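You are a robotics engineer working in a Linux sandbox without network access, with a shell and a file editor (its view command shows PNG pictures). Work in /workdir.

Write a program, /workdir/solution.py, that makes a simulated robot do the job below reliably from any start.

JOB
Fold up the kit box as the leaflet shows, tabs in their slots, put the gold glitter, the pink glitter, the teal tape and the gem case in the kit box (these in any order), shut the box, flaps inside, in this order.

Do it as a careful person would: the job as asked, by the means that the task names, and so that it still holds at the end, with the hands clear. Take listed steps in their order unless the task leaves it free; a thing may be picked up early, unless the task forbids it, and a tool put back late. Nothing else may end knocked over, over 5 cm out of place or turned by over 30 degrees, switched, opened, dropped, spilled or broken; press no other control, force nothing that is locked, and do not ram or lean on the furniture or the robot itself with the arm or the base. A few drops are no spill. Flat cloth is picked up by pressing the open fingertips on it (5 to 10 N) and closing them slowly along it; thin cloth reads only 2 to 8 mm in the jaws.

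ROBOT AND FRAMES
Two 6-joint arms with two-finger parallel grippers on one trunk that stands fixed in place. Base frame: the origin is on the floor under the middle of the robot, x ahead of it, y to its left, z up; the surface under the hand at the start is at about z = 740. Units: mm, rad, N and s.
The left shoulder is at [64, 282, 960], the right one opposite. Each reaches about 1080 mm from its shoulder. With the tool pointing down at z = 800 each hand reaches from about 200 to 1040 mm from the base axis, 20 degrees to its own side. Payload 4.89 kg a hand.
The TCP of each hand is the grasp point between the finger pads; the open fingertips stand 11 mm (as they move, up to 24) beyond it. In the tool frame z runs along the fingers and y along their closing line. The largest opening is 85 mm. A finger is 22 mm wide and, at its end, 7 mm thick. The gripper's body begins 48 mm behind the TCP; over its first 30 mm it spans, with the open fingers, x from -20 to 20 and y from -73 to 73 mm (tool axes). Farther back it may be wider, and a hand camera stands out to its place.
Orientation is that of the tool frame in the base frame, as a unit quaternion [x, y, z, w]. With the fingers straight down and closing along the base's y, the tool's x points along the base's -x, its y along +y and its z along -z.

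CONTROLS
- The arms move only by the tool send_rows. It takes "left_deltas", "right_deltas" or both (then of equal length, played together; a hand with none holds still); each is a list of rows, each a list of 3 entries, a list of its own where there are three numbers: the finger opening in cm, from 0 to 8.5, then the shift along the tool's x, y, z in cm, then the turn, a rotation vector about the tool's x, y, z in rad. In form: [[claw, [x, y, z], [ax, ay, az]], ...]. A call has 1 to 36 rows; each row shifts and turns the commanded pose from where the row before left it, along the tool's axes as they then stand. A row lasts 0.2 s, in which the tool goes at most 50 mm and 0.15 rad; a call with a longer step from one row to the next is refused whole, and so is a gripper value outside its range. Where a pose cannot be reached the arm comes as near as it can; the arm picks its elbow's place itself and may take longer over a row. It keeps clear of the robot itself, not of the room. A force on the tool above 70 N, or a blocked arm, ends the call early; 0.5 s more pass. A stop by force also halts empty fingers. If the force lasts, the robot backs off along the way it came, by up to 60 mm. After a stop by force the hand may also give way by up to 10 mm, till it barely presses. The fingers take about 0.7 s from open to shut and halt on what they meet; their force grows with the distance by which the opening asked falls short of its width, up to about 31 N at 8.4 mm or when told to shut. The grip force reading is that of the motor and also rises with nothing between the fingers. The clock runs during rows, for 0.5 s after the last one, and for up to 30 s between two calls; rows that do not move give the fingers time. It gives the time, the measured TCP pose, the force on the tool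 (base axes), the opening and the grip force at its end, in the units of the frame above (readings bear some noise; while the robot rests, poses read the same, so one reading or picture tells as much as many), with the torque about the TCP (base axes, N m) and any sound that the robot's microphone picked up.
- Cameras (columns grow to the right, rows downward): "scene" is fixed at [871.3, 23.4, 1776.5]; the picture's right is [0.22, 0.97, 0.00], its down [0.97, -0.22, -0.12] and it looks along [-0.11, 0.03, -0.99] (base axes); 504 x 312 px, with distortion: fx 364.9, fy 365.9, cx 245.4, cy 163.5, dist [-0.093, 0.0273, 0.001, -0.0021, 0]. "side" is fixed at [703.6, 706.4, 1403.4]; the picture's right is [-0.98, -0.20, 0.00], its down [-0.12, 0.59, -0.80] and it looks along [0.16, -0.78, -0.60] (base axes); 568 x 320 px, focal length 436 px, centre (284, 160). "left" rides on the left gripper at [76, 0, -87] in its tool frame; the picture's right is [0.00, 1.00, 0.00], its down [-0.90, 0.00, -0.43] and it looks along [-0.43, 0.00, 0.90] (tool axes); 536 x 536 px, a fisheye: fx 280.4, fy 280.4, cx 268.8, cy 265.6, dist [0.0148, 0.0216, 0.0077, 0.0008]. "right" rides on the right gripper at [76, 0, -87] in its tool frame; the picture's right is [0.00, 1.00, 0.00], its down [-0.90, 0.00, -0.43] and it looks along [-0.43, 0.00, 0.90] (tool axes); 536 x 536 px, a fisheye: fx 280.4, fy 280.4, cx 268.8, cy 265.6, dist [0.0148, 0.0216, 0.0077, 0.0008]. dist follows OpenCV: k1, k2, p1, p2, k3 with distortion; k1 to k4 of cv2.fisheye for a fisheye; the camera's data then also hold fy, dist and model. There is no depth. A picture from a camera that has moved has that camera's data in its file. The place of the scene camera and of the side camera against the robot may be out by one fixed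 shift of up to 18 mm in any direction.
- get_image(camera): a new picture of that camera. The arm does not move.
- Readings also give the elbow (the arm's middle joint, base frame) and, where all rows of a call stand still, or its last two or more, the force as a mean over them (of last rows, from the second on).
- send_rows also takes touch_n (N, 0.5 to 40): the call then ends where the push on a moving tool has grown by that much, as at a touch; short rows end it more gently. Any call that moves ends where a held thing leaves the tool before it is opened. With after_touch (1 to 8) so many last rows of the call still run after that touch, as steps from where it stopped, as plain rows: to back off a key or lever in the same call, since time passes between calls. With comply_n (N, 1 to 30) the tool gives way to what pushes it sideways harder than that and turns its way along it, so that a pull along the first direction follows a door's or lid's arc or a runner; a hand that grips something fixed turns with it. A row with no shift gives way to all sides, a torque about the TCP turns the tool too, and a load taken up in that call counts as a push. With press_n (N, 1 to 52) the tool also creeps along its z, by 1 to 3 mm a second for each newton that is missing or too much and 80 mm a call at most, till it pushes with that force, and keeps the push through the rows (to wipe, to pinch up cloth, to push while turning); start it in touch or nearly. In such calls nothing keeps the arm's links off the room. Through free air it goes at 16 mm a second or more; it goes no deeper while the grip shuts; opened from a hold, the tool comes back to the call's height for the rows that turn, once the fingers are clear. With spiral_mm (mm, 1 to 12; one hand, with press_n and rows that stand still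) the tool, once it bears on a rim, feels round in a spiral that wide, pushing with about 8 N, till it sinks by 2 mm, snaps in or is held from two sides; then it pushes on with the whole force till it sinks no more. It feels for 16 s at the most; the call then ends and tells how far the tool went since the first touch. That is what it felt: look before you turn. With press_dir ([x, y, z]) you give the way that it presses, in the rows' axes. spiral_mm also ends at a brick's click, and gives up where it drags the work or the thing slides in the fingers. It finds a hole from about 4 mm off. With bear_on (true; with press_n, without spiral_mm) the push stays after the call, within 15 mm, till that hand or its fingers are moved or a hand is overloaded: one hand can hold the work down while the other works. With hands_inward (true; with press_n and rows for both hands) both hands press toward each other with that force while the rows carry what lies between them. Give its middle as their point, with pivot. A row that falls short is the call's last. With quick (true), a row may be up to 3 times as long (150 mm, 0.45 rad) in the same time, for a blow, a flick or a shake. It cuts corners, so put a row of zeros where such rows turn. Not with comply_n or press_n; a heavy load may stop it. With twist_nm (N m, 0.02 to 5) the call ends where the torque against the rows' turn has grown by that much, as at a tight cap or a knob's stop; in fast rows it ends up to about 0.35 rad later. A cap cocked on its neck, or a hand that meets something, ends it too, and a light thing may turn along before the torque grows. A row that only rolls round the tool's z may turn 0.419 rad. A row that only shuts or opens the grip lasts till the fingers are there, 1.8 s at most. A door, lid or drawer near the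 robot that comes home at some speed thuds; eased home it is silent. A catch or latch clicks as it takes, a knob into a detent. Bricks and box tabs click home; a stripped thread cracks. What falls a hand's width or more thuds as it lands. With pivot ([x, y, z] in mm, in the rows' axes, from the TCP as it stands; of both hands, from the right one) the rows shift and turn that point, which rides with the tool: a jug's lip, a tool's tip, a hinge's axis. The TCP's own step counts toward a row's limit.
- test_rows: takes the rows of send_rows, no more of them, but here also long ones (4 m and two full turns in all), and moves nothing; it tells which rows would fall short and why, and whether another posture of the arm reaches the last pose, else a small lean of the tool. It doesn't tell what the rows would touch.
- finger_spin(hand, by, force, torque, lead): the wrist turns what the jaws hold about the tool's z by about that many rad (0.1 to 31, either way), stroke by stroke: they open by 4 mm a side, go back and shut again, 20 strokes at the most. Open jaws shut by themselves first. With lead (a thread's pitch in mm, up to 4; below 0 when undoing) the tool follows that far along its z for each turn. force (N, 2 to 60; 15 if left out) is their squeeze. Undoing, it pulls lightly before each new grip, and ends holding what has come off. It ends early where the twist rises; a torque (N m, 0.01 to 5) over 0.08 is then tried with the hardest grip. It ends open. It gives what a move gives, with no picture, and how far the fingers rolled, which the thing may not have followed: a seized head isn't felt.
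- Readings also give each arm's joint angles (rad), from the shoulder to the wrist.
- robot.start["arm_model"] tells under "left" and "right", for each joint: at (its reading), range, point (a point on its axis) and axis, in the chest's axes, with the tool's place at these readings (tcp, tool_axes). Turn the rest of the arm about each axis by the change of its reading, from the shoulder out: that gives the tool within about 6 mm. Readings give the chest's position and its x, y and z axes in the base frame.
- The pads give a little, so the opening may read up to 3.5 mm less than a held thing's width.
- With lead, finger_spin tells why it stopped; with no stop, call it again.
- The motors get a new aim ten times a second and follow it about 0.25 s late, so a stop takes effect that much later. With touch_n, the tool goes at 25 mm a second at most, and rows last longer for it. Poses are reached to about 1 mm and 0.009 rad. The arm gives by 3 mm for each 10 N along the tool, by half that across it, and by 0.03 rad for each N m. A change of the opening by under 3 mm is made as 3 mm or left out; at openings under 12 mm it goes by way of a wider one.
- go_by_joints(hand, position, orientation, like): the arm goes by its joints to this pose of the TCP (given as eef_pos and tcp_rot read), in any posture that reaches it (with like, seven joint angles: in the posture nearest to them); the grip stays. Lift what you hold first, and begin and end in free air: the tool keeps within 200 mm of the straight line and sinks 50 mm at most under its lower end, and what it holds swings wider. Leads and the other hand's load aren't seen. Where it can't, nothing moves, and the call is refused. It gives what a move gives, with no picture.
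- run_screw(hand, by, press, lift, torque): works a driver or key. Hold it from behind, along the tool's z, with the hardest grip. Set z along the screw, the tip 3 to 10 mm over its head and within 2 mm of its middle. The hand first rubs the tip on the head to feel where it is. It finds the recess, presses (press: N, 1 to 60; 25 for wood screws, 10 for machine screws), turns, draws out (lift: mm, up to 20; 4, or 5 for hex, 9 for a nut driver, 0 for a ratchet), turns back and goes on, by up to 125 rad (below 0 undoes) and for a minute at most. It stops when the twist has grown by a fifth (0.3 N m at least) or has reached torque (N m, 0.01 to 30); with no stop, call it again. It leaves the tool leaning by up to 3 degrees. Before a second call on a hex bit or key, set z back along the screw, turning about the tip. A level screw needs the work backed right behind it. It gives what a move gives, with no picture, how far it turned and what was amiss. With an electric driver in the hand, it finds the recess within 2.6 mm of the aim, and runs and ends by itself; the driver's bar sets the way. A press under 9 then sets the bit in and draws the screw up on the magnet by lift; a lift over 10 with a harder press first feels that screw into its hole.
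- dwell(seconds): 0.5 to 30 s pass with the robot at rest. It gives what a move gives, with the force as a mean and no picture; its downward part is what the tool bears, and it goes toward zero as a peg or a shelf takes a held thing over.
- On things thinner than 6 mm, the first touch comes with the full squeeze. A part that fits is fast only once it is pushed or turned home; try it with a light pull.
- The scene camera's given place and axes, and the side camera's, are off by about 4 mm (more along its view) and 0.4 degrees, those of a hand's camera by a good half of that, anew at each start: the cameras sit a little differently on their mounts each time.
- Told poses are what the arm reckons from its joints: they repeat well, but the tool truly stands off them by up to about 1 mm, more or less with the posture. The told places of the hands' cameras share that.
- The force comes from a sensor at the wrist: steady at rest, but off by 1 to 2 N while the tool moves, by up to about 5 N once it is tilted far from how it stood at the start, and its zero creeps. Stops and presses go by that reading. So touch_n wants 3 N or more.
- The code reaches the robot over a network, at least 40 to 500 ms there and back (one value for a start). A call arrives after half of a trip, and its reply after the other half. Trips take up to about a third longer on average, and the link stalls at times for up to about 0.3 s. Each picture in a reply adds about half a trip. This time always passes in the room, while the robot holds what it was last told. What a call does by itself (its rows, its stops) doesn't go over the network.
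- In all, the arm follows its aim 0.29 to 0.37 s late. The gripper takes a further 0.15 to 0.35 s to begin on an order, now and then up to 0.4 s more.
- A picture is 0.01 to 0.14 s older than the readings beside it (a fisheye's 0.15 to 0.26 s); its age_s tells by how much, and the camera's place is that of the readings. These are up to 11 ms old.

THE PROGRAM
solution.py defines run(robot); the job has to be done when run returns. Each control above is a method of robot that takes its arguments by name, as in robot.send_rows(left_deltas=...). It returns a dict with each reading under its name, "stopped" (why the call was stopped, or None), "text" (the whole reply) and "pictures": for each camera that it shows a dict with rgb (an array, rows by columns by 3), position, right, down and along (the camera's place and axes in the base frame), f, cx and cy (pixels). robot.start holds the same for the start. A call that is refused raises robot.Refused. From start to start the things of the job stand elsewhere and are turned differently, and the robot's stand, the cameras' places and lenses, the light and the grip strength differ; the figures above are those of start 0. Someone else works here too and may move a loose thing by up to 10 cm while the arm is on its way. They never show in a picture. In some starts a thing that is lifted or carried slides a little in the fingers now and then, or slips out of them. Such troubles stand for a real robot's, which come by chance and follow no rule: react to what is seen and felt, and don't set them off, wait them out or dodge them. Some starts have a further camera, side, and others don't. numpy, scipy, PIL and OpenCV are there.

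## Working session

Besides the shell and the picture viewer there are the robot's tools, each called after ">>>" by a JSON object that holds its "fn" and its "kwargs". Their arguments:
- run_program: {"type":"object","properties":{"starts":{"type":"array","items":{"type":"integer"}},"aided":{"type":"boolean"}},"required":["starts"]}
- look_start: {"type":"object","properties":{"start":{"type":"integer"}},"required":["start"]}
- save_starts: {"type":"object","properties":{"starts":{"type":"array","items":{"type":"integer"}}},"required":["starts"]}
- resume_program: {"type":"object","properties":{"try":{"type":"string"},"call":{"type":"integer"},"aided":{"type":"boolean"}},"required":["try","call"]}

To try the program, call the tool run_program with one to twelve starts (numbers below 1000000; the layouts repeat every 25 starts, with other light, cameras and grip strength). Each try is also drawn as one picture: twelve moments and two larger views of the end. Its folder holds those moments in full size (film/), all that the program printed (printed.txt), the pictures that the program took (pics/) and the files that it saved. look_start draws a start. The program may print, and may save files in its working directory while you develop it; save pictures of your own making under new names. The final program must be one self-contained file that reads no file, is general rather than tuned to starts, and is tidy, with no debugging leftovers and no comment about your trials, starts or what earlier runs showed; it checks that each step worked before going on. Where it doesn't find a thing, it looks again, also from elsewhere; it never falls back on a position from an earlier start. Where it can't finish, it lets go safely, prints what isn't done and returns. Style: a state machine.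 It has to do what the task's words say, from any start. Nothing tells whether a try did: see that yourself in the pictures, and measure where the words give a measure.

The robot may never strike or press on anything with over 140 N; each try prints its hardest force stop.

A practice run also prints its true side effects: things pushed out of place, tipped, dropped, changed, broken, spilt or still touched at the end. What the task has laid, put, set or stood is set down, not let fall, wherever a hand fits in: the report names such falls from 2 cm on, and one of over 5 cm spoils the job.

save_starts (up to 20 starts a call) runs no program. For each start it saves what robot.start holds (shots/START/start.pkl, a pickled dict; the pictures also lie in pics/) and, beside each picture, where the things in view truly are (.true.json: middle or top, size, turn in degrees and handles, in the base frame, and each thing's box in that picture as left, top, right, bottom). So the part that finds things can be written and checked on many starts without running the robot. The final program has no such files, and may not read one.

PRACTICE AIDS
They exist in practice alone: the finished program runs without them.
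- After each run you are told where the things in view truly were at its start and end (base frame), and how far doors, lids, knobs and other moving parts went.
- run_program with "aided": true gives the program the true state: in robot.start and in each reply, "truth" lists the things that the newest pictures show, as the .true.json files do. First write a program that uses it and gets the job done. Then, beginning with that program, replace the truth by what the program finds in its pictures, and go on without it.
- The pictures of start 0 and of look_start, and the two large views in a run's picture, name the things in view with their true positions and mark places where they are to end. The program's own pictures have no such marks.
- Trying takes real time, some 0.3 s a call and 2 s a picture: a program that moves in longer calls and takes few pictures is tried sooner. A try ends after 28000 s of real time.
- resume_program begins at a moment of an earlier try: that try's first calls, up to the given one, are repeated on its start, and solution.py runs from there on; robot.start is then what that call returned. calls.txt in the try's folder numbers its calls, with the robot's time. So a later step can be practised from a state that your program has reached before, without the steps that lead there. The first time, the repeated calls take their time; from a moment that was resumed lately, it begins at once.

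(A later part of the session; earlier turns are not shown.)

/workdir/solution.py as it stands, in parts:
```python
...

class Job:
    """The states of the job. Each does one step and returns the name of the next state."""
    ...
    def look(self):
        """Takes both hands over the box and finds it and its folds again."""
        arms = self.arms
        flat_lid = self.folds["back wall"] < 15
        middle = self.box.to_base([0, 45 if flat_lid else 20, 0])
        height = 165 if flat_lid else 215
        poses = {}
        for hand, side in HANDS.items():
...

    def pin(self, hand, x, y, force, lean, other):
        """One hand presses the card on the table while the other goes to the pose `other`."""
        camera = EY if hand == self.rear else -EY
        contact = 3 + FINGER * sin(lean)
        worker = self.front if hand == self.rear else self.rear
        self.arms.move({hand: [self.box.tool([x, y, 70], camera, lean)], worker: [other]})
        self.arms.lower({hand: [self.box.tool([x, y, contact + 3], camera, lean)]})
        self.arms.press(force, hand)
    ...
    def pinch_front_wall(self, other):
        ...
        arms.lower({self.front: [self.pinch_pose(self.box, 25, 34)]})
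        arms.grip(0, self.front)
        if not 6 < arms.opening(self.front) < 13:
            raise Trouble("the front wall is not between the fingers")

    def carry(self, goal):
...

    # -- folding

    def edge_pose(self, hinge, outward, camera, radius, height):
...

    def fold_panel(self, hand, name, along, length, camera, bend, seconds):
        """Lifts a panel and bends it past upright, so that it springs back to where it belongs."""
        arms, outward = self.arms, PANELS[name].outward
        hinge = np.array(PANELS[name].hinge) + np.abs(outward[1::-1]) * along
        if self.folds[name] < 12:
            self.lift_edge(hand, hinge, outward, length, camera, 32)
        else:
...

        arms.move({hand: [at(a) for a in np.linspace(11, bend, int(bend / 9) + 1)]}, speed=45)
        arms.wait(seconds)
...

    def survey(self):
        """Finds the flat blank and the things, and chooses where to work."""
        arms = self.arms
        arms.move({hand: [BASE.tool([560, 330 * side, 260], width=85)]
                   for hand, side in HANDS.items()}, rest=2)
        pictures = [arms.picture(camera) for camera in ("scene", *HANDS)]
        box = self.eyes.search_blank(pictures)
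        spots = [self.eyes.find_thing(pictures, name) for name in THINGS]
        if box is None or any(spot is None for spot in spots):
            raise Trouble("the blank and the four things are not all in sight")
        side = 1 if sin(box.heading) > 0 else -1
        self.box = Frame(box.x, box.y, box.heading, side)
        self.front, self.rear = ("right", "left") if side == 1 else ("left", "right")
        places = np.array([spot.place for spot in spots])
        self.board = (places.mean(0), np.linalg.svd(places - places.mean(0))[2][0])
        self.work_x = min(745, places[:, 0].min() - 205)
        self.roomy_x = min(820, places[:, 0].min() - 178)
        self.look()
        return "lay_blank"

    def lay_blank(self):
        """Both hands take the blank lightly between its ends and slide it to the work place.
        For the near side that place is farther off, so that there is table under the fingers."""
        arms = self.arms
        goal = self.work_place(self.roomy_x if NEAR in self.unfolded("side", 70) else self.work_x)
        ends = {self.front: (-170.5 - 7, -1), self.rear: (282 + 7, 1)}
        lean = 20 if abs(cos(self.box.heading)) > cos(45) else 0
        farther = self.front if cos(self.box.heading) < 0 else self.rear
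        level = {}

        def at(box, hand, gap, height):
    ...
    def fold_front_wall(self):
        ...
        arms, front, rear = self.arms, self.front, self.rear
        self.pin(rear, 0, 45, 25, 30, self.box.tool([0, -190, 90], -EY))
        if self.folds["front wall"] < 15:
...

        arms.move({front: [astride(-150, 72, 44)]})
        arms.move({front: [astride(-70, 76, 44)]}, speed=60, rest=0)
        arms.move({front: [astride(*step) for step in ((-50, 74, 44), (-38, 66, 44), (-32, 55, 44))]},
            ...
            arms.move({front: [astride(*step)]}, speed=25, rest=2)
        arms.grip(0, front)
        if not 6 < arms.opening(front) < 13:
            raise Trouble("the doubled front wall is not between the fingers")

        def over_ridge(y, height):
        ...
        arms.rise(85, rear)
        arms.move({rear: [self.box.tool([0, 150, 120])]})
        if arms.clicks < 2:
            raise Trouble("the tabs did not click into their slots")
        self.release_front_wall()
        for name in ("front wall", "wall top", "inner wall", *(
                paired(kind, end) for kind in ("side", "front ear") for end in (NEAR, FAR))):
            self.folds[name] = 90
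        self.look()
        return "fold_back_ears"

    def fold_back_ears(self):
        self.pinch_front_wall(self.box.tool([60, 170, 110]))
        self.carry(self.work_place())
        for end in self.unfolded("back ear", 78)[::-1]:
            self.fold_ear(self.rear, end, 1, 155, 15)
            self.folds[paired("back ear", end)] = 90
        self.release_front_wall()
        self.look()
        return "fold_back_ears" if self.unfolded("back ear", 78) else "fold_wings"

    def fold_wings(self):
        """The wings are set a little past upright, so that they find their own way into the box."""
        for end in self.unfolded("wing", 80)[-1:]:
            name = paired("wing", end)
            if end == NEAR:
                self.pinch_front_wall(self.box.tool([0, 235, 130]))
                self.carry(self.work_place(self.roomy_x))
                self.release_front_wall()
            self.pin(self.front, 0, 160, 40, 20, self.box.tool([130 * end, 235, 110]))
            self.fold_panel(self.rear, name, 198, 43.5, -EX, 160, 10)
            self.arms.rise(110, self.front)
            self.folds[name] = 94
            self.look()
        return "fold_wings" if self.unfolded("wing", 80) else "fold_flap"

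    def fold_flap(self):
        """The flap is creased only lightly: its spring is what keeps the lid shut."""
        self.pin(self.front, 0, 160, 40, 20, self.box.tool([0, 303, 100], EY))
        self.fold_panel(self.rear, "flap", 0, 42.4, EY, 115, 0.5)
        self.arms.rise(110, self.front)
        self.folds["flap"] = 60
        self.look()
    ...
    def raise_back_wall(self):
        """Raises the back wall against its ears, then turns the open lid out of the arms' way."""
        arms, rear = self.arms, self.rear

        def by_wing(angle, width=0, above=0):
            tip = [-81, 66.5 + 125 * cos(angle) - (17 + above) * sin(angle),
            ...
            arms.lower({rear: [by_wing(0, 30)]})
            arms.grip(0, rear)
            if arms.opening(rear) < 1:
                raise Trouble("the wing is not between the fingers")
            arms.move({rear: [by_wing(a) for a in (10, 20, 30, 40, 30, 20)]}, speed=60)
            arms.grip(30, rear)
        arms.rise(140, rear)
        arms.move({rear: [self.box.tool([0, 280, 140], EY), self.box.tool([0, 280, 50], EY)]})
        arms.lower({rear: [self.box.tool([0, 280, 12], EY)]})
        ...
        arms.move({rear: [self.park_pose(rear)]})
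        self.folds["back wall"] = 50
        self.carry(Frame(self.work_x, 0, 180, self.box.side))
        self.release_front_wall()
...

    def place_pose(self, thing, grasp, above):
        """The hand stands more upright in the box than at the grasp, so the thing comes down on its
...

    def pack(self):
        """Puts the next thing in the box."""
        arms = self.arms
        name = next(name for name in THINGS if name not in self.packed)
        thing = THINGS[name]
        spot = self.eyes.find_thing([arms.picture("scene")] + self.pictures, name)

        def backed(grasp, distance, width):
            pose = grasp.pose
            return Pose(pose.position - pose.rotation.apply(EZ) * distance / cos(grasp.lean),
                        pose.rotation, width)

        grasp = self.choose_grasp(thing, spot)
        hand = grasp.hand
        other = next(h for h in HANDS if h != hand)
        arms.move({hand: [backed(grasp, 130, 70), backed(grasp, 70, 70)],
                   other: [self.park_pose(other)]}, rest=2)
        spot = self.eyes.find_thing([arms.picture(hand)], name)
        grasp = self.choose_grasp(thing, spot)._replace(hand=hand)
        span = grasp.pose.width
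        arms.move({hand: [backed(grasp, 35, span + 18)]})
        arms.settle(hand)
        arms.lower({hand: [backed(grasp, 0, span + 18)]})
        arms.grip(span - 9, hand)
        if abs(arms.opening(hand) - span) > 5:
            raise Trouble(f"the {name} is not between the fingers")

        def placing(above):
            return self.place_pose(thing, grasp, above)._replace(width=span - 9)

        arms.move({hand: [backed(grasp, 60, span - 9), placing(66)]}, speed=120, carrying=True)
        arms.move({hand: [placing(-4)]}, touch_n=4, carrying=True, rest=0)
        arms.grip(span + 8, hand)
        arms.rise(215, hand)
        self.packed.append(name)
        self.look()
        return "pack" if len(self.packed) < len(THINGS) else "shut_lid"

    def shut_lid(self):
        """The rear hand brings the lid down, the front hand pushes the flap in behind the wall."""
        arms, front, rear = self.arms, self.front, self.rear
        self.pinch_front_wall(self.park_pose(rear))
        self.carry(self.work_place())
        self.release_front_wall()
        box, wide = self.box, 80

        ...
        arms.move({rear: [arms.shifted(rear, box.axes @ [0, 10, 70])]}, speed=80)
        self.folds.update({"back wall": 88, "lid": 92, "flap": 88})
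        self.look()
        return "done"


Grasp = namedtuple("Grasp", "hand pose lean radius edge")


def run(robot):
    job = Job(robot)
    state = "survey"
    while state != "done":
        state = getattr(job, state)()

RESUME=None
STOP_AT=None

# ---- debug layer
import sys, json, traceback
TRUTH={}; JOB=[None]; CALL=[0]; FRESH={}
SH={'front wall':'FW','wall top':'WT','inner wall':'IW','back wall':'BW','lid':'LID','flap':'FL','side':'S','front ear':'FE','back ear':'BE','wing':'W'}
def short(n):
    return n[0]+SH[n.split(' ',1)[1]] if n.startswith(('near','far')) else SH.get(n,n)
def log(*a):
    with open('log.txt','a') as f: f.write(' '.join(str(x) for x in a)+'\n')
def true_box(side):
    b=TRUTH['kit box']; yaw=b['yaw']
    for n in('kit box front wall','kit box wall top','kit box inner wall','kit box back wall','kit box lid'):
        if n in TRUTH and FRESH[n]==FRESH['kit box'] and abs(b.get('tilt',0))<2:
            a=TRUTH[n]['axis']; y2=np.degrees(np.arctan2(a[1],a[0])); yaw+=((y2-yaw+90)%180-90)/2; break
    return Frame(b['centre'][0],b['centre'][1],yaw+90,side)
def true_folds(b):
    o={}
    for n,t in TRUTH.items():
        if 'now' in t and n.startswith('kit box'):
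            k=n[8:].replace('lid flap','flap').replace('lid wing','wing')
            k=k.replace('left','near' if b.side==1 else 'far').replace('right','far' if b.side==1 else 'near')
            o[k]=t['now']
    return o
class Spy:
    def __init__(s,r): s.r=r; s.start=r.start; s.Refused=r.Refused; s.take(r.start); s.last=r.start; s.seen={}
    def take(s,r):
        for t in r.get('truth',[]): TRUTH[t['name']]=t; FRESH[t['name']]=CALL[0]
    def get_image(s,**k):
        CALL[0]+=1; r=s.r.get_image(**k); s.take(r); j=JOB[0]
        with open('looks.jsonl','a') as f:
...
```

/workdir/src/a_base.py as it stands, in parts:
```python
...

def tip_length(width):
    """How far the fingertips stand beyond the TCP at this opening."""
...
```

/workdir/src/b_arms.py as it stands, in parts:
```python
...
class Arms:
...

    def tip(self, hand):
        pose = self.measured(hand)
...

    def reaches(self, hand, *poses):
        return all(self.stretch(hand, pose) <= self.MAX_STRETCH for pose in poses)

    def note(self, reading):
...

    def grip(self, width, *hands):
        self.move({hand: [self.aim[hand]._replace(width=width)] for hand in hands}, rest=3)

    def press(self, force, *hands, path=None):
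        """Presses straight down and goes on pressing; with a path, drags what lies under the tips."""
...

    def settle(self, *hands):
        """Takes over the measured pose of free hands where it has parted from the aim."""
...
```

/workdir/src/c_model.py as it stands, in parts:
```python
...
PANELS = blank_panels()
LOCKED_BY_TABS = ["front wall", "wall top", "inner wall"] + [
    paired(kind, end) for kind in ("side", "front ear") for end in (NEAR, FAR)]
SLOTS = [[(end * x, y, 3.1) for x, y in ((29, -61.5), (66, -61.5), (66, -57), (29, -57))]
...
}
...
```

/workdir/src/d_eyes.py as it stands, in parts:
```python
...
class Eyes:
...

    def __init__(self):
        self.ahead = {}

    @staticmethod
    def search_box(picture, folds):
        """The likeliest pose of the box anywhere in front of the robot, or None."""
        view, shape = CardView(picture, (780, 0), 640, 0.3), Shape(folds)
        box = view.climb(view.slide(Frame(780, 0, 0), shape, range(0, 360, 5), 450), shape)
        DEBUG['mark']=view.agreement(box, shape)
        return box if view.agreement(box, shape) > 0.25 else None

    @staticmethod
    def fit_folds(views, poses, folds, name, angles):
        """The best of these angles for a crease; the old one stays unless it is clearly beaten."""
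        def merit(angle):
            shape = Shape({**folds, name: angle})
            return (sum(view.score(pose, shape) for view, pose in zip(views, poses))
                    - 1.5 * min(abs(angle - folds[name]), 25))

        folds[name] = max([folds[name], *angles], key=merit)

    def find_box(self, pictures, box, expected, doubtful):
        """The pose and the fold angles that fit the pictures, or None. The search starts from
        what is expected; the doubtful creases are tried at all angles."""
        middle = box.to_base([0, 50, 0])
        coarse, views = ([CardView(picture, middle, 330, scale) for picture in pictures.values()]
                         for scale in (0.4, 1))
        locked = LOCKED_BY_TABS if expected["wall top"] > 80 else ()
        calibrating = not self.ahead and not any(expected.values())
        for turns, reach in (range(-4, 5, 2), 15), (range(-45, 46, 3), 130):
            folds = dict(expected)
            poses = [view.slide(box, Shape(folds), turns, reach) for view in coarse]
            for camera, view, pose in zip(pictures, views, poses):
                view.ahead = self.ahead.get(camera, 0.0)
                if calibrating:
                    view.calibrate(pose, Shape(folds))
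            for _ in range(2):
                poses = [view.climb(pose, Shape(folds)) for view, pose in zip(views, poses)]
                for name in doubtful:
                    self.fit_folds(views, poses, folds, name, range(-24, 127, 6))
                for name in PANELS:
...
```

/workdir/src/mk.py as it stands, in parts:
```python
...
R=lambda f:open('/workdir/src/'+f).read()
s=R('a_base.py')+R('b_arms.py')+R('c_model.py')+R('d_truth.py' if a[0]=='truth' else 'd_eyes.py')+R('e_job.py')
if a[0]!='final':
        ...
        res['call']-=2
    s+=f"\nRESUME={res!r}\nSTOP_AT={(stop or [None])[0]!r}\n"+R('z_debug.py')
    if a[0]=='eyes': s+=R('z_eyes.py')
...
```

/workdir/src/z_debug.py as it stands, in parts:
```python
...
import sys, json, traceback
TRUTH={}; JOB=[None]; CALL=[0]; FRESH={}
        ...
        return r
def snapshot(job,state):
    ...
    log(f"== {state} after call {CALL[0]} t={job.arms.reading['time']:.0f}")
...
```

```bash
cd /workdir/src; cp e_job.py ../dev/e_job_old.py; python3 - <<'EOF'
p='e_job.py'; s=open(p).read()
def rep(a,b,n=1):
    global s
    assert s.count(a)==n,(a,s.count(a)); s=s.replace(a,b)
def between(a,b,new):
    global s
    i=s.index(a); j=s.index(b,i) if b else len(s); s=s[:i]+new+s[j:]

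between('class Job:','    def tip(self, hand):','''Grasp = namedtuple("Grasp", "hand pose lean radius edge")


class Job:
    """The states of the job. Each checks by the last look whether its step is done; if not, it
    does the step and looks again. It returns the name of the next state."""

    def __init__(self, robot):
        self.arms = Arms(robot)
        self.eyes = Eyes()
        self.box = self.front = self.rear = self.board = self.grasp = None
        self.work_x, self.roomy_x = 745, 820
        self.folds = dict.fromkeys(PANELS, 0.0)
        self.doubtful = []
        self.packed = []

    # -- looking

    def picture(self, camera):
        return self.eyes.corrected(camera, self.arms.picture(camera))

    def park_pose(self, hand, back=0):
        return BASE.tool([self.work_x - 90 - back, 340 * HANDS[hand], 215])

    def park(self, back):
        self.arms.move({hand: [self.park_pose(hand, back)] for hand in HANDS}, rest=2)

    def hover(self, higher):
        """Takes both hands over the box and returns their pictures."""
        arms = self.arms
        flat_lid = self.folds["back wall"] < 15
        x, y, _ = self.box.to_base([0, 45 if flat_lid else 20, 0])
        height = (165 if flat_lid else 215) + higher
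        arms.move({hand: [arms.nearest(hand, (
            BASE.tool([x - 10 - back, y + side * (110 + back / 2), height])
            for back in range(0, 400, 10)))] for hand, side in HANDS.items()}, rest=2)
        arms.settle(*HANDS)
        return {hand: self.picture(hand) for hand in HANDS}

    def expect(self, angles):
        """Notes where these creases should come to rest; the next look measures them afresh."""
        self.folds.update(angles)
        self.doubtful += angles

    def look(self, felt=None):
        """Finds the box, its folds and what is in it. `felt` is the axis of the base along which
        the fingers have just told the box's place."""
        for higher in 0, 50, 25:
            pictures = self.hover(higher)
            found = self.eyes.find_box(pictures, self.box, self.folds, self.doubtful)
            if found:
                break
            self.park(2 * higher)
            self.box = self.eyes.search_box(self.picture("scene"), self.folds, self.box.side) or self.box
        else:
            raise Trouble("the box is not in sight")
        seen, self.folds = found
        self.box, self.doubtful = self.eyes.without_bias(seen, self.box, felt), []
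        if self.folds["back wall"] > 15 and self.folds["lid"] < 45:
            self.packed = self.eyes.contents(pictures, self.box)

    def find_thing(self, picture, name, middle=(850, 0), reach=600):
        spot = self.eyes.find_thing(picture, name, middle, reach, BOARD)
        if spot and self.board:
            across, along, _ = self.board.from_base([*spot.place, TABLE])
            if abs(across) > 28 or abs(along) > 150:
                return self.eyes.find_thing(picture, name, middle, reach, 0.0)
        return spot

    def locate(self, name):
        """Where a thing stands. If no camera shows it, the hands move aside and look again."""
        for back in None, 0, 120:
            if back is not None:
                self.park(back)
            for camera in ("scene", *HANDS):
                spot = self.find_thing(self.picture(camera), name)
                if spot:
                    return spot
        raise Trouble(f"the {name} is not in sight")

''')
rep('''    def pin(self, hand, x, y, force, lean, other):
        """One hand presses the card on the table while the other goes to the pose `other`."""
        camera = EY if hand == self.rear else -EY
        contact = 3 + FINGER * sin(lean)
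        worker = self.front if hand == self.rear else self.rear
        self.arms.move({hand: [self.box.tool([x, y, 70], camera, lean)], worker: [other]})
''','''    def pin(self, hand, x, y, force, lean, other):
        """One hand presses the card on the table while the other goes to the pose `other`."""
        camera = EY if hand == self.rear else -EY
        contact = 3 + FINGER * sin(lean)
        self.arms.move({hand: [self.box.tool([x, y, 70], camera, lean)], other_hand(hand): [other]})
''')
rep('''        arms.grip(0, self.front)
        if not 6 < arms.opening(self.front) < 13:
            raise Trouble("the front wall is not between the fingers")
''','''        arms.pinch(self.front, 6, 13, "the front wall")
''')
rep('''    # -- folding
''','''    def astray(self, goal):
        return (np.hypot(goal.x - self.box.x, goal.y - self.box.y) > 15
                or abs(wrap(goal.heading - self.box.heading)) > 5)

    def bring(self, goal):
        """Slides the box to the goal unless it is there."""
        if self.astray(goal):
            self.pinch_front_wall(self.park_pose(self.rear))
            self.carry(goal)
            self.release_front_wall()

    def let_go(self):
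        """Puts back what is held, opens what is pinched and draws the hands back; the hand that
        holds the box down goes last."""
        arms, grasp = self.arms, self.grasp
        for hand in HANDS:
            arms.aim[hand] = arms.measured(hand)
        self.grasp = None
        if grasp and arms.opening(grasp.hand) > 12:
            arms.rise(85, grasp.hand, along_tool=True)
            arms.move({grasp.hand: [backed(grasp, 70, 0), backed(grasp, 20, 0)]}, speed=120)
            arms.move({grasp.hand: [backed(grasp, -4, 0)]}, touch_n=4, rest=0)
        for hand in sorted(HANDS, key=lambda hand: arms.force(hand)[2]):
            if arms.opening(hand) > arms.aim[hand].width + 1.2:
                arms.grip(min(85, arms.opening(hand) + 20), hand)
            arms.rise(215 if self.folds["flap"] > 40 else 120, hand, along_tool=True)

    # -- folding
''')
rep('''bend, seconds):
        """Lifts a panel and bends it past upright, so that it springs back to where it belongs."""''','''bend, seconds, rest):
        """Lifts a panel and bends it past upright, so that it springs back to the angle `rest`."""''')
rep("if self.folds[name] < 12:\n            self.lift_edge(hand","if self.folds[name] < 20:\n            self.lift_edge(hand")
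rep('''        arms.move({hand: [at(a) for a in np.linspace(11, bend''','''        self.expect({name: rest})
        arms.move({hand: [at(a) for a in np.linspace(11, bend''')
rep('''        arms = self.arms
        arms.move({hand: [self.ear_pose(end, row, 0, lean, 26, 75)]})
        arms.lower({hand: [self.ear_pose(end, row, 0, lean, 26)]})
''','''        arms = self.arms
        arms.move({hand: [self.ear_pose(end, row, 0, lean, 26, 75)]})
        arms.lower({hand: [self.ear_pose(end, row, 0, lean, 26)]})
        self.expect({paired("front ear" if row < 0 else "back ear", end): 88})
''')
between('    def survey(self):','        ends = {self.front: (-170.5','''    def survey(self):
        """Finds the flat blank and the things, and chooses where to work."""
        for back in 100, 200, 0:
            self.park(back)
            scene = self.arms.picture("scene")
            rough = self.eyes.search_box(scene, self.folds, 1)
            if rough:
                break
        else:
            raise Trouble("the blank is not in sight")
        side = 1 if sin(rough.heading) > 0 else -1
        self.box = Frame(rough.x, rough.y, rough.heading, side)
        self.front, self.rear = ("right", "left") if side == 1 else ("left", "right")
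        self.look()
        self.eyes.align_scene(rough, self.box)
        places = np.array([self.locate(name).place for name in THINGS])
        along = np.linalg.svd(places - places.mean(0))[2][0]
        self.board = Frame(*places.mean(0), np.degrees(np.arctan2(along[1], along[0])))
        self.work_x = min(745, places[:, 0].min() - 205)
        self.roomy_x = min(820, places[:, 0].min() - 178)
        return "lay_blank"

    def blank_place(self):
        """For the near side the blank lies farther off, so that there is table under the fingers."""
        return self.work_place(self.roomy_x if NEAR in self.unfolded("side", 70) else self.work_x)

    def lay_blank(self):
        """Both hands take the blank lightly between its ends and slide it to the work place."""
        arms, goal = self.arms, self.blank_place()
''')
between('''        self.look()
        return "fold_sides"
''','''        self.pin(rear, 0, 45, 25, 30, self.box.tool([0, -190, 90], -EY))''','''        self.look(felt=1)
        return "fold_sides"

    def fold_sides(self):
        if self.astray(self.blank_place()):
            return "lay_blank"
        if not self.unfolded("side", 70):
            return "fold_front_ears"
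        end = self.unfolded("side", 70)[0]
        flat = self.folds[paired("side", end)] == 0
        self.pin(self.rear, -18 * end, 15, 40, 30, self.box.tool([100 * end, -60, 110]))
        self.fold_panel(self.front, paired("side", end), -5, 50, -EX, 152, 14, rest=83)
        self.arms.rise(100, self.rear)
        self.folds.update({paired(kind, end): -12 for kind in ("front ear", "back ear")})
        self.box = self.box.moved(dx=1)
        self.look(felt=0 if flat else None)
        return "fold_sides"

    def fold_front_ears(self):
        if self.astray(self.blank_place()):
            return "lay_blank"
        ends = self.unfolded("front ear", 70)
        if not ends:
            return "fold_front_wall"
        self.pin(self.rear, 0, 45, 25, 30, self.ear_pose(ends[0], -1, 0, 0, 26, 90))
        for end in ends:
            self.fold_ear(self.front, end, -1, 150, 0)
        self.arms.rise(100, self.rear)
        self.look()
        return "fold_front_ears"

    def fold_front_wall(self):
        """Raises the front wall against the ears, rolls the inner wall over them and presses
        its tabs into the slots."""
        arms, front, rear = self.arms, self.front, self.rear
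        if min(self.folds[name] for name in DOUBLE_WALL) > 80:
            self.folds.update(dict.fromkeys(LOCKED_BY_TABS, 90))
            return "fold_back_ears"
        if self.folds["front wall"] < 15 and self.astray(self.blank_place()):
            return "lay_blank"
''')
rep('''        arms.move({front: [astride(-150, 72, 44)]})
''','''        self.expect(dict.fromkeys(DOUBLE_WALL, 50))
        arms.move({front: [astride(-150, 72, 44)]})
''')
rep('''        arms.grip(0, front)
        if not 6 < arms.opening(front) < 13:
            raise Trouble("the doubled front wall is not between the fingers")
''','''        arms.pinch(front, 6, 13, "the doubled front wall")
''')
between('''        arms.move({rear: [self.box.tool([0, 150, 120])]})
        if arms.clicks < 2:''','''        arms, rear = self.arms, self.rear

        def by_wing''','''        if arms.clicks < 2:
            self.pin(rear, 0, 45, 25, 30, arms.aim[front])
            raise Trouble("the tabs did not click into their slots")
        self.folds.update(dict.fromkeys(LOCKED_BY_TABS, 90))
        self.doubtful = ["front wall"]
        arms.move({rear: [self.box.tool([0, 150, 120])]})
        self.release_front_wall()
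        self.look()
        return "fold_front_wall"

    def fold_back_ears(self):
        ends = self.unfolded("back ear", 76)
        if not ends:
            return "fold_wings"
        self.pinch_front_wall(self.box.tool([60, 170, 110]))
        self.carry(self.work_place())
        for end in reversed(ends):
            self.fold_ear(self.rear, end, 1, 155, 15)
        self.release_front_wall()
        self.look()
        return "fold_back_ears"

    def fold_wings(self):
        """The wings are set a little past upright, so that they find their own way into the box."""
        if not self.unfolded("wing", 80):
            return "fold_flap"
        end = self.unfolded("wing", 80)[-1]
        self.bring(self.work_place(self.roomy_x if end == NEAR else self.work_x))
        self.pin(self.front, 0, 160, 40, 20, self.box.tool([130 * end, 235, 110]))
        self.fold_panel(self.rear, paired("wing", end), 198, 43.5, -EX, 160, 10, rest=94)
        self.arms.rise(110, self.front)
        self.look()
        return "fold_wings"

    def fold_flap(self):
        """The flap is creased only lightly: its spring is what keeps the lid shut."""
        if self.folds["flap"] > 40:
            return "raise_back_wall"
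        self.bring(self.work_place(np.clip(self.box.x, self.work_x, self.roomy_x)))
        self.pin(self.front, 0, 160, 40, 20, self.box.tool([0, 303, 100], EY))
        self.fold_panel(self.rear, "flap", 0, 42.4, EY, 115, 0.5, rest=60)
        self.arms.rise(110, self.front)
        self.look()
        return "fold_flap"

    def raise_back_wall(self):
        """Raises the back wall against its ears, then turns the open lid out of the arms' way."""
        if self.folds["back wall"] > 28:
            return "pack"
''')
rep('''            arms.grip(0, rear)
            if arms.opening(rear) < 1:
                raise Trouble("the wing is not between the fingers")
''','''            arms.pinch(rear, 1, 8, "the wing")
''')
rep('''        arms.rise(140, rear)
        arms.move({rear: [self.box.tool([0, 280, 140], EY)''','''        self.expect({"back wall": 40, "lid": 4})
        arms.rise(140, rear)
        arms.move({rear: [self.box.tool([0, 280, 140], EY)''')
between('''        self.folds["back wall"] = 50
''','''    def place_pose(''','''        self.carry(self.packing_place())
        self.release_front_wall()
        arms.rise(215, self.front)
        self.look()
        return "raise_back_wall"

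    def choose_grasp(self, thing, spot, hands=tuple(HANDS)):
        """The hand, the least lean and the side to lean to with which the thing can be reached."""
        along = self.board.axes[:2, 1]
        closing, (span, depth, _) = along, thing.size
        if span != depth:
            closing = np.array([cos(spot.heading), sin(spot.heading)])
            if abs(closing @ along) < cos(45):
                closing, span, depth = np.array([-closing[1], closing[0]]), depth, span
        back = np.array([closing[1], -closing[0], 0]) * (-1 if closing[1] > 0 else 1)
        for lean in range(10, 62, 2):
            height = 2 + FINGER * sin(lean)
            beyond = (14 - height) * sin(lean) / cos(lean)
            pose = BASE.tool(np.array([*spot.place, spot.support + height]) - beyond * back,
                             back, lean, width=span)
            hand = min(hands, key=lambda hand: self.arms.stretch(hand, pose))
            if self.arms.stretch(hand, pose) < self.arms.MAX_STRETCH - 8:
                return Grasp(hand, pose, lean, depth / 2, (depth / 2 - beyond, -height))
        raise Trouble("a thing lies out of reach")

''')
between('    def pack(self):','    def shut_lid(self):','''    def pack(self):
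        """Puts the next thing in the box."""
        arms = self.arms
        name = next((name for name in THINGS if name not in self.packed), None)
        if name is None:
            return "shut_lid"
        if self.astray(self.packing_place()):
            self.bring(self.packing_place())
            arms.rise(215, self.front)
            self.look()
        thing, spot = THINGS[name], self.locate(name)
        grasp = self.choose_grasp(thing, spot)
        hand = grasp.hand
        over = arms.nearest(hand, (backed(grasp, back, 70, 140 - back) for back in range(0, 150, 10)))
        arms.move({hand: [over], other_hand(hand): [self.park_pose(other_hand(hand))]}, rest=2)
        spot = self.find_thing(self.picture(hand), name, spot.place, 140)
        if spot is None:
            raise Trouble(f"the {name} is no longer where it was")
        grasp = self.choose_grasp(thing, spot, [hand])
        wide = grasp.pose.width + 18
        arms.move({hand: [backed(grasp, 70, wide), backed(grasp, 30, wide)]})
        arms.settle(hand)
        arms.lower({hand: [backed(grasp, 0, wide)]})
        arms.pinch(hand, 14, wide - 6, f"the {name}")
        self.grasp, held = grasp, arms.opening(hand)

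        def placing(above):
            return self.place_pose(thing, grasp, above)._replace(width=0)

        arms.move({hand: [backed(grasp, 60, 0), placing(66)]}, speed=120, carrying=True)
        arms.move({hand: [placing(-8)]}, touch_n=4, carrying=True, rest=0)
        if arms.aim[hand].position[2] > placing(26).position[2]:
            raise Trouble(f"the {name} met something on its way into the box")
        self.grasp = None
        arms.grip(held + 10, hand)
        arms.rise(215, hand)
        self.look()
        return "pack"

''')
rep('''    def astray(self, goal):''','''    def packing_place(self):
        """The open lid points at the robot."""
        return Frame(self.work_x, 0, 180, self.box.side)

    def astray(self, goal):''')
rep('''        self.pinch_front_wall(self.park_pose(rear))
        self.carry(self.work_place())
        self.release_front_wall()
        box, wide''','''        if self.folds["back wall"] + self.folds["lid"] > 170:
            return "done"
        self.bring(self.work_place())
        box, wide''')
rep('''        self.folds.update({"back wall": 88, "lid": 92, "flap": 88})
        self.look()
        return "done"
''','''        self.expect({"back wall": 88, "lid": 92, "flap": 88})
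        self.look()
        return "shut_lid"
''')
between('''

Grasp = namedtuple("Grasp", "hand pose lean radius edge")


def run''',None,'''

def backed(grasp, height, width, lift=0):
    """The grasp's pose, drawn back along the fingers to this height and lifted straight up."""
    position, rotation, _ = grasp.pose
    return Pose(position - rotation.apply(EZ) * height / cos(grasp.lean) + lift * EZ, rotation, width)


def run(robot):
    job = Job(robot)
    state, troubles, visits = "survey", 0, Counter()
    shaken = False
    while state != "done" and troubles < 10 and visits[state] < (14 if state == "pack" else 8):
        visits[state] += 1
        try:
            if shaken:
                job.let_go()
                if state != "survey":
                    job.look()
            state, shaken = getattr(job, state)(), False
        except (Trouble, robot.Refused) as trouble:
            print(f"{state}: {trouble}")
            troubles, shaken = troubles + 1, True
    print("done" if state == "done" else f"not done: {state}")
''')
open(p,'w').write(s)

p='b_arms.py'; s=open(p).read()
rep('''    def reaches(self, hand, *poses):
        return all(self.stretch(hand, pose) <= self.MAX_STRETCH for pose in poses)
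''','''    def nearest(self, hand, poses):
        """The first of these poses that the hand reaches."""
        for pose in poses:
            if self.stretch(hand, pose) <= self.MAX_STRETCH:
                return pose
        raise Trouble("the place is out of reach")
''')
rep('''    def grip(self, width, *hands):
        self.move({hand: [self.aim[hand]._replace(width=width)] for hand in hands}, rest=3)
''','''    def grip(self, width, hand):
        self.move({hand: [self.aim[hand]._replace(width=width)]}, rest=3)

    def pinch(self, hand, least, most, what):
        """Shuts the fingers on something whose thickness lies between these two."""
        for _ in range(4):
            self.grip(0, hand)
            if self.opening(hand) < most:
                break
        if not least < self.opening(hand) < most:
            raise Trouble(what + " is not between the fingers")
''')
between('    def press(self, force','    def settle(','''    def press(self, force, hand):
        """Presses straight down and goes on pressing."""
        down = self.aim[hand].rotation.inv().apply(-EZ).tolist()
        self.move({hand: [self.aim[hand]]}, rest=4, press_n=force, press_dir=down, bear_on=True)
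        self.aim[hand] = self.measured(hand)

    def rise(self, height, hand, along_tool=False):
        """Takes a hand up, till its tips are this high over the table."""
        way = self.aim[hand].rotation.apply(EZ) if along_tool else EZ
        for _ in range(2):
            missing = TABLE + height - self.tip(hand)[2]
            if missing > 4:
                self.move({hand: [self.shifted(hand, way / way[2] * missing)]})
                self.settle(hand)

''')
open(p,'w').write(s)

p='a_base.py'; s=open(p).read()
rep('''def tip_length(''','''def other_hand(hand):
    return "left" if hand == "right" else "right"


def tip_length(''')
open(p,'w').write(s)

p='c_model.py'; s=open(p).read()
rep('''LOCKED_BY_TABS = ["front wall", "wall top", "inner wall"] + [
''','''DOUBLE_WALL = ["front wall", "wall top", "inner wall"]
LOCKED_BY_TABS = DOUBLE_WALL + [
''')
open(p,'w').write(s)

p='d_eyes.py'; s=open(p).read()
between('''    def __init__(self):
        self.ahead = {}''','''    @staticmethod
    def fit_folds''','''    def __init__(self):
        self.ahead = {}
        self.scene_shift = np.zeros(3)
        self.misses = [], []

    def align_scene(self, rough, box):
        """Takes the scene camera's shift from where it and the hands' cameras saw the blank."""
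        shift = box.to_base([0, 50, 0]) - rough.to_base([0, 50, 0])
        if np.linalg.norm(shift) < 28:
            self.scene_shift = shift

    def corrected(self, camera, picture):
        if camera != "scene":
            return picture
        return {**picture, "position": np.array(picture["position"]) + self.scene_shift}

    def without_bias(self, seen, felt, axis):
        """The hands' cameras miss the box by a steady few mm, learnt where it was also felt."""
        miss = felt.origin - seen.origin
        if axis is not None and np.linalg.norm(miss) < 8:
            self.misses[axis].append(miss[axis])
        dx, dy = (np.mean(misses) if misses else 0 for misses in self.misses)
        return Frame(seen.x + dx, seen.y + dy, seen.heading, seen.side)

    @staticmethod
    def find_thing(picture, name, middle, reach, support):
        return ColourView(picture, middle, reach, 1.5 if reach < 200 else 0.7).find(THINGS[name], support)

    @staticmethod
    def contents(pictures, box):
        """The names of the things that the pictures show in the open box."""
        views = [ColourView(picture, box.origin, 120, 1) for picture in pictures.values()]
        spots = [(name, view.find(thing, 3, 0.4)) for name, thing in THINGS.items() for view in views]
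        return {name for name, spot in spots
                if spot and (np.abs(box.from_base([*spot.place, TABLE])) < [80, 60, 1]).all()}

    @staticmethod
    def search_box(picture, folds, side):
        """The likeliest pose of the box anywhere in front of the robot, or None."""
        view, shape = CardView(picture, (780, 0), 640, 0.3), Shape(folds)
        box = view.climb(view.slide(Frame(780, 0, 0, side), shape, range(0, 360, 5), 450), shape)
        DEBUG['mark']=view.agreement(box, shape)
        return box if view.agreement(box, shape) > 0.2 else None

''')
open(p,'w').write(s)

p='z_debug.py'; s=open(p).read()
between('def snapshot(job,state):',None,'''def snapshot(job,state):
    d={k:getattr(job,k) for k in('front','rear','work_x','roomy_x','folds')}
    F=lambda b:b and [b.x,b.y,b.heading,b.side]; e=job.eyes
    d.update(state=state,call=CALL[0],box=F(job.box),board=F(job.board),truth=TRUTH,packed=list(job.packed),eyes=[e.ahead,list(e.scene_shift),e.misses])
    with open('states.jsonl','a') as f: f.write(json.dumps(d,default=float)+'\\n')
    log(f"== {state} after call {CALL[0]} t={job.arms.reading['time']:.0f}")
_init=Job.__init__
def init(s,robot):
    JOB[0]=s; _init(s,robot)
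    if RESUME:
        d=RESUME; CALL[0]=d['call']
        for k in('front','rear','work_x','roomy_x','folds','packed'): setattr(s,k,d[k])
        for k,v in d['truth'].items(): TRUTH.setdefault(k,v); FRESH.setdefault(k,-1)
        s.box=Frame(*d['box']); s.board=Frame(*d['board']); s.eyes.ahead,sh,s.eyes.misses=d['eyes']; s.eyes.scene_shift=np.array(sh)
        for h in HANDS: s.arms.aim[h]=s.arms.aim[h]._replace(width=0)
        s.survey=lambda:(s.look(),d['state'])[1]
Job.__init__=init
def traced(name):
    f=getattr(Job,name)
    def traced(s,*a,**k):
        if name not in('look','let_go'): snapshot(s,name)
        if name==STOP_AT: raise SystemExit
        old=dict(s.folds); dbt=list(s.doubtful); prior=s.box
        try: r=f(s,*a,**k)
        except Trouble as e: log('!! TROUBLE',name,e); raise
        if name=='look':
            b=s.box; o=[f"LOOK d({b.x-prior.x:.0f},{b.y-prior.y:.0f},{wrap(b.heading-prior.heading):.0f}) m{min(DEBUG['marks']):.2f}"]; tf={}
            if 'kit box' in TRUTH:
                t=true_box(b.side); tf=true_folds(b); o.append(f"err({b.x-t.x:.1f},{b.y-t.y:.1f},{wrap(b.heading-t.heading):.1f})")
            o+=[f"{short(n)}{v:.0f}"+(f"/{tf[n]:.0f}" if n in tf else '') for n,v in s.folds.items() if n in dbt or abs(v-tf.get(n,v))>9]
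            log(*o,*sorted(n[:4] for n in s.packed))
        return r
    setattr(Job,name,traced)
for _n in dir(Job):
    if _n in('survey','lay_blank','raise_back_wall','pack','shut_lid','tuck_flap','look','let_go') or (_n.startswith('fold_') and _n not in('fold_ear','fold_panel')): traced(_n)
_ft=Job.find_thing
def ft(s,picture,name,*a):
    r=_ft(s,picture,name,*a)
    log('THING',name[:4],f"m{DEBUG['mark']:.2f}",r and (np.round(r.place-TRUTH[name]['centre'][:2],1).tolist() if name in TRUTH else np.round(r.place).tolist()),r and (r.heading,r.support)); return r
Job.find_thing=ft
_run=run
def run(robot):
    try: _run(Spy(robot))
    except SystemExit: log('stopped as asked')
    except Exception: log(traceback.format_exc()[-900:])
    log('== end',JOB[0].arms.reading['time'])
''')
s=s.replace("TRUTH={}; JOB","DEBUG={}; TRUTH={}; JOB")
open(p,'w').write(s)
EOF
echo "" > z_eyes.py; ./mk.py eyes; cd ..; python3 -m pyflakes solution.py 2>/dev/null | head; python3 -c "
exec(open('solution.py').read())"
```

```text
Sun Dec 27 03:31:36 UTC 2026
```

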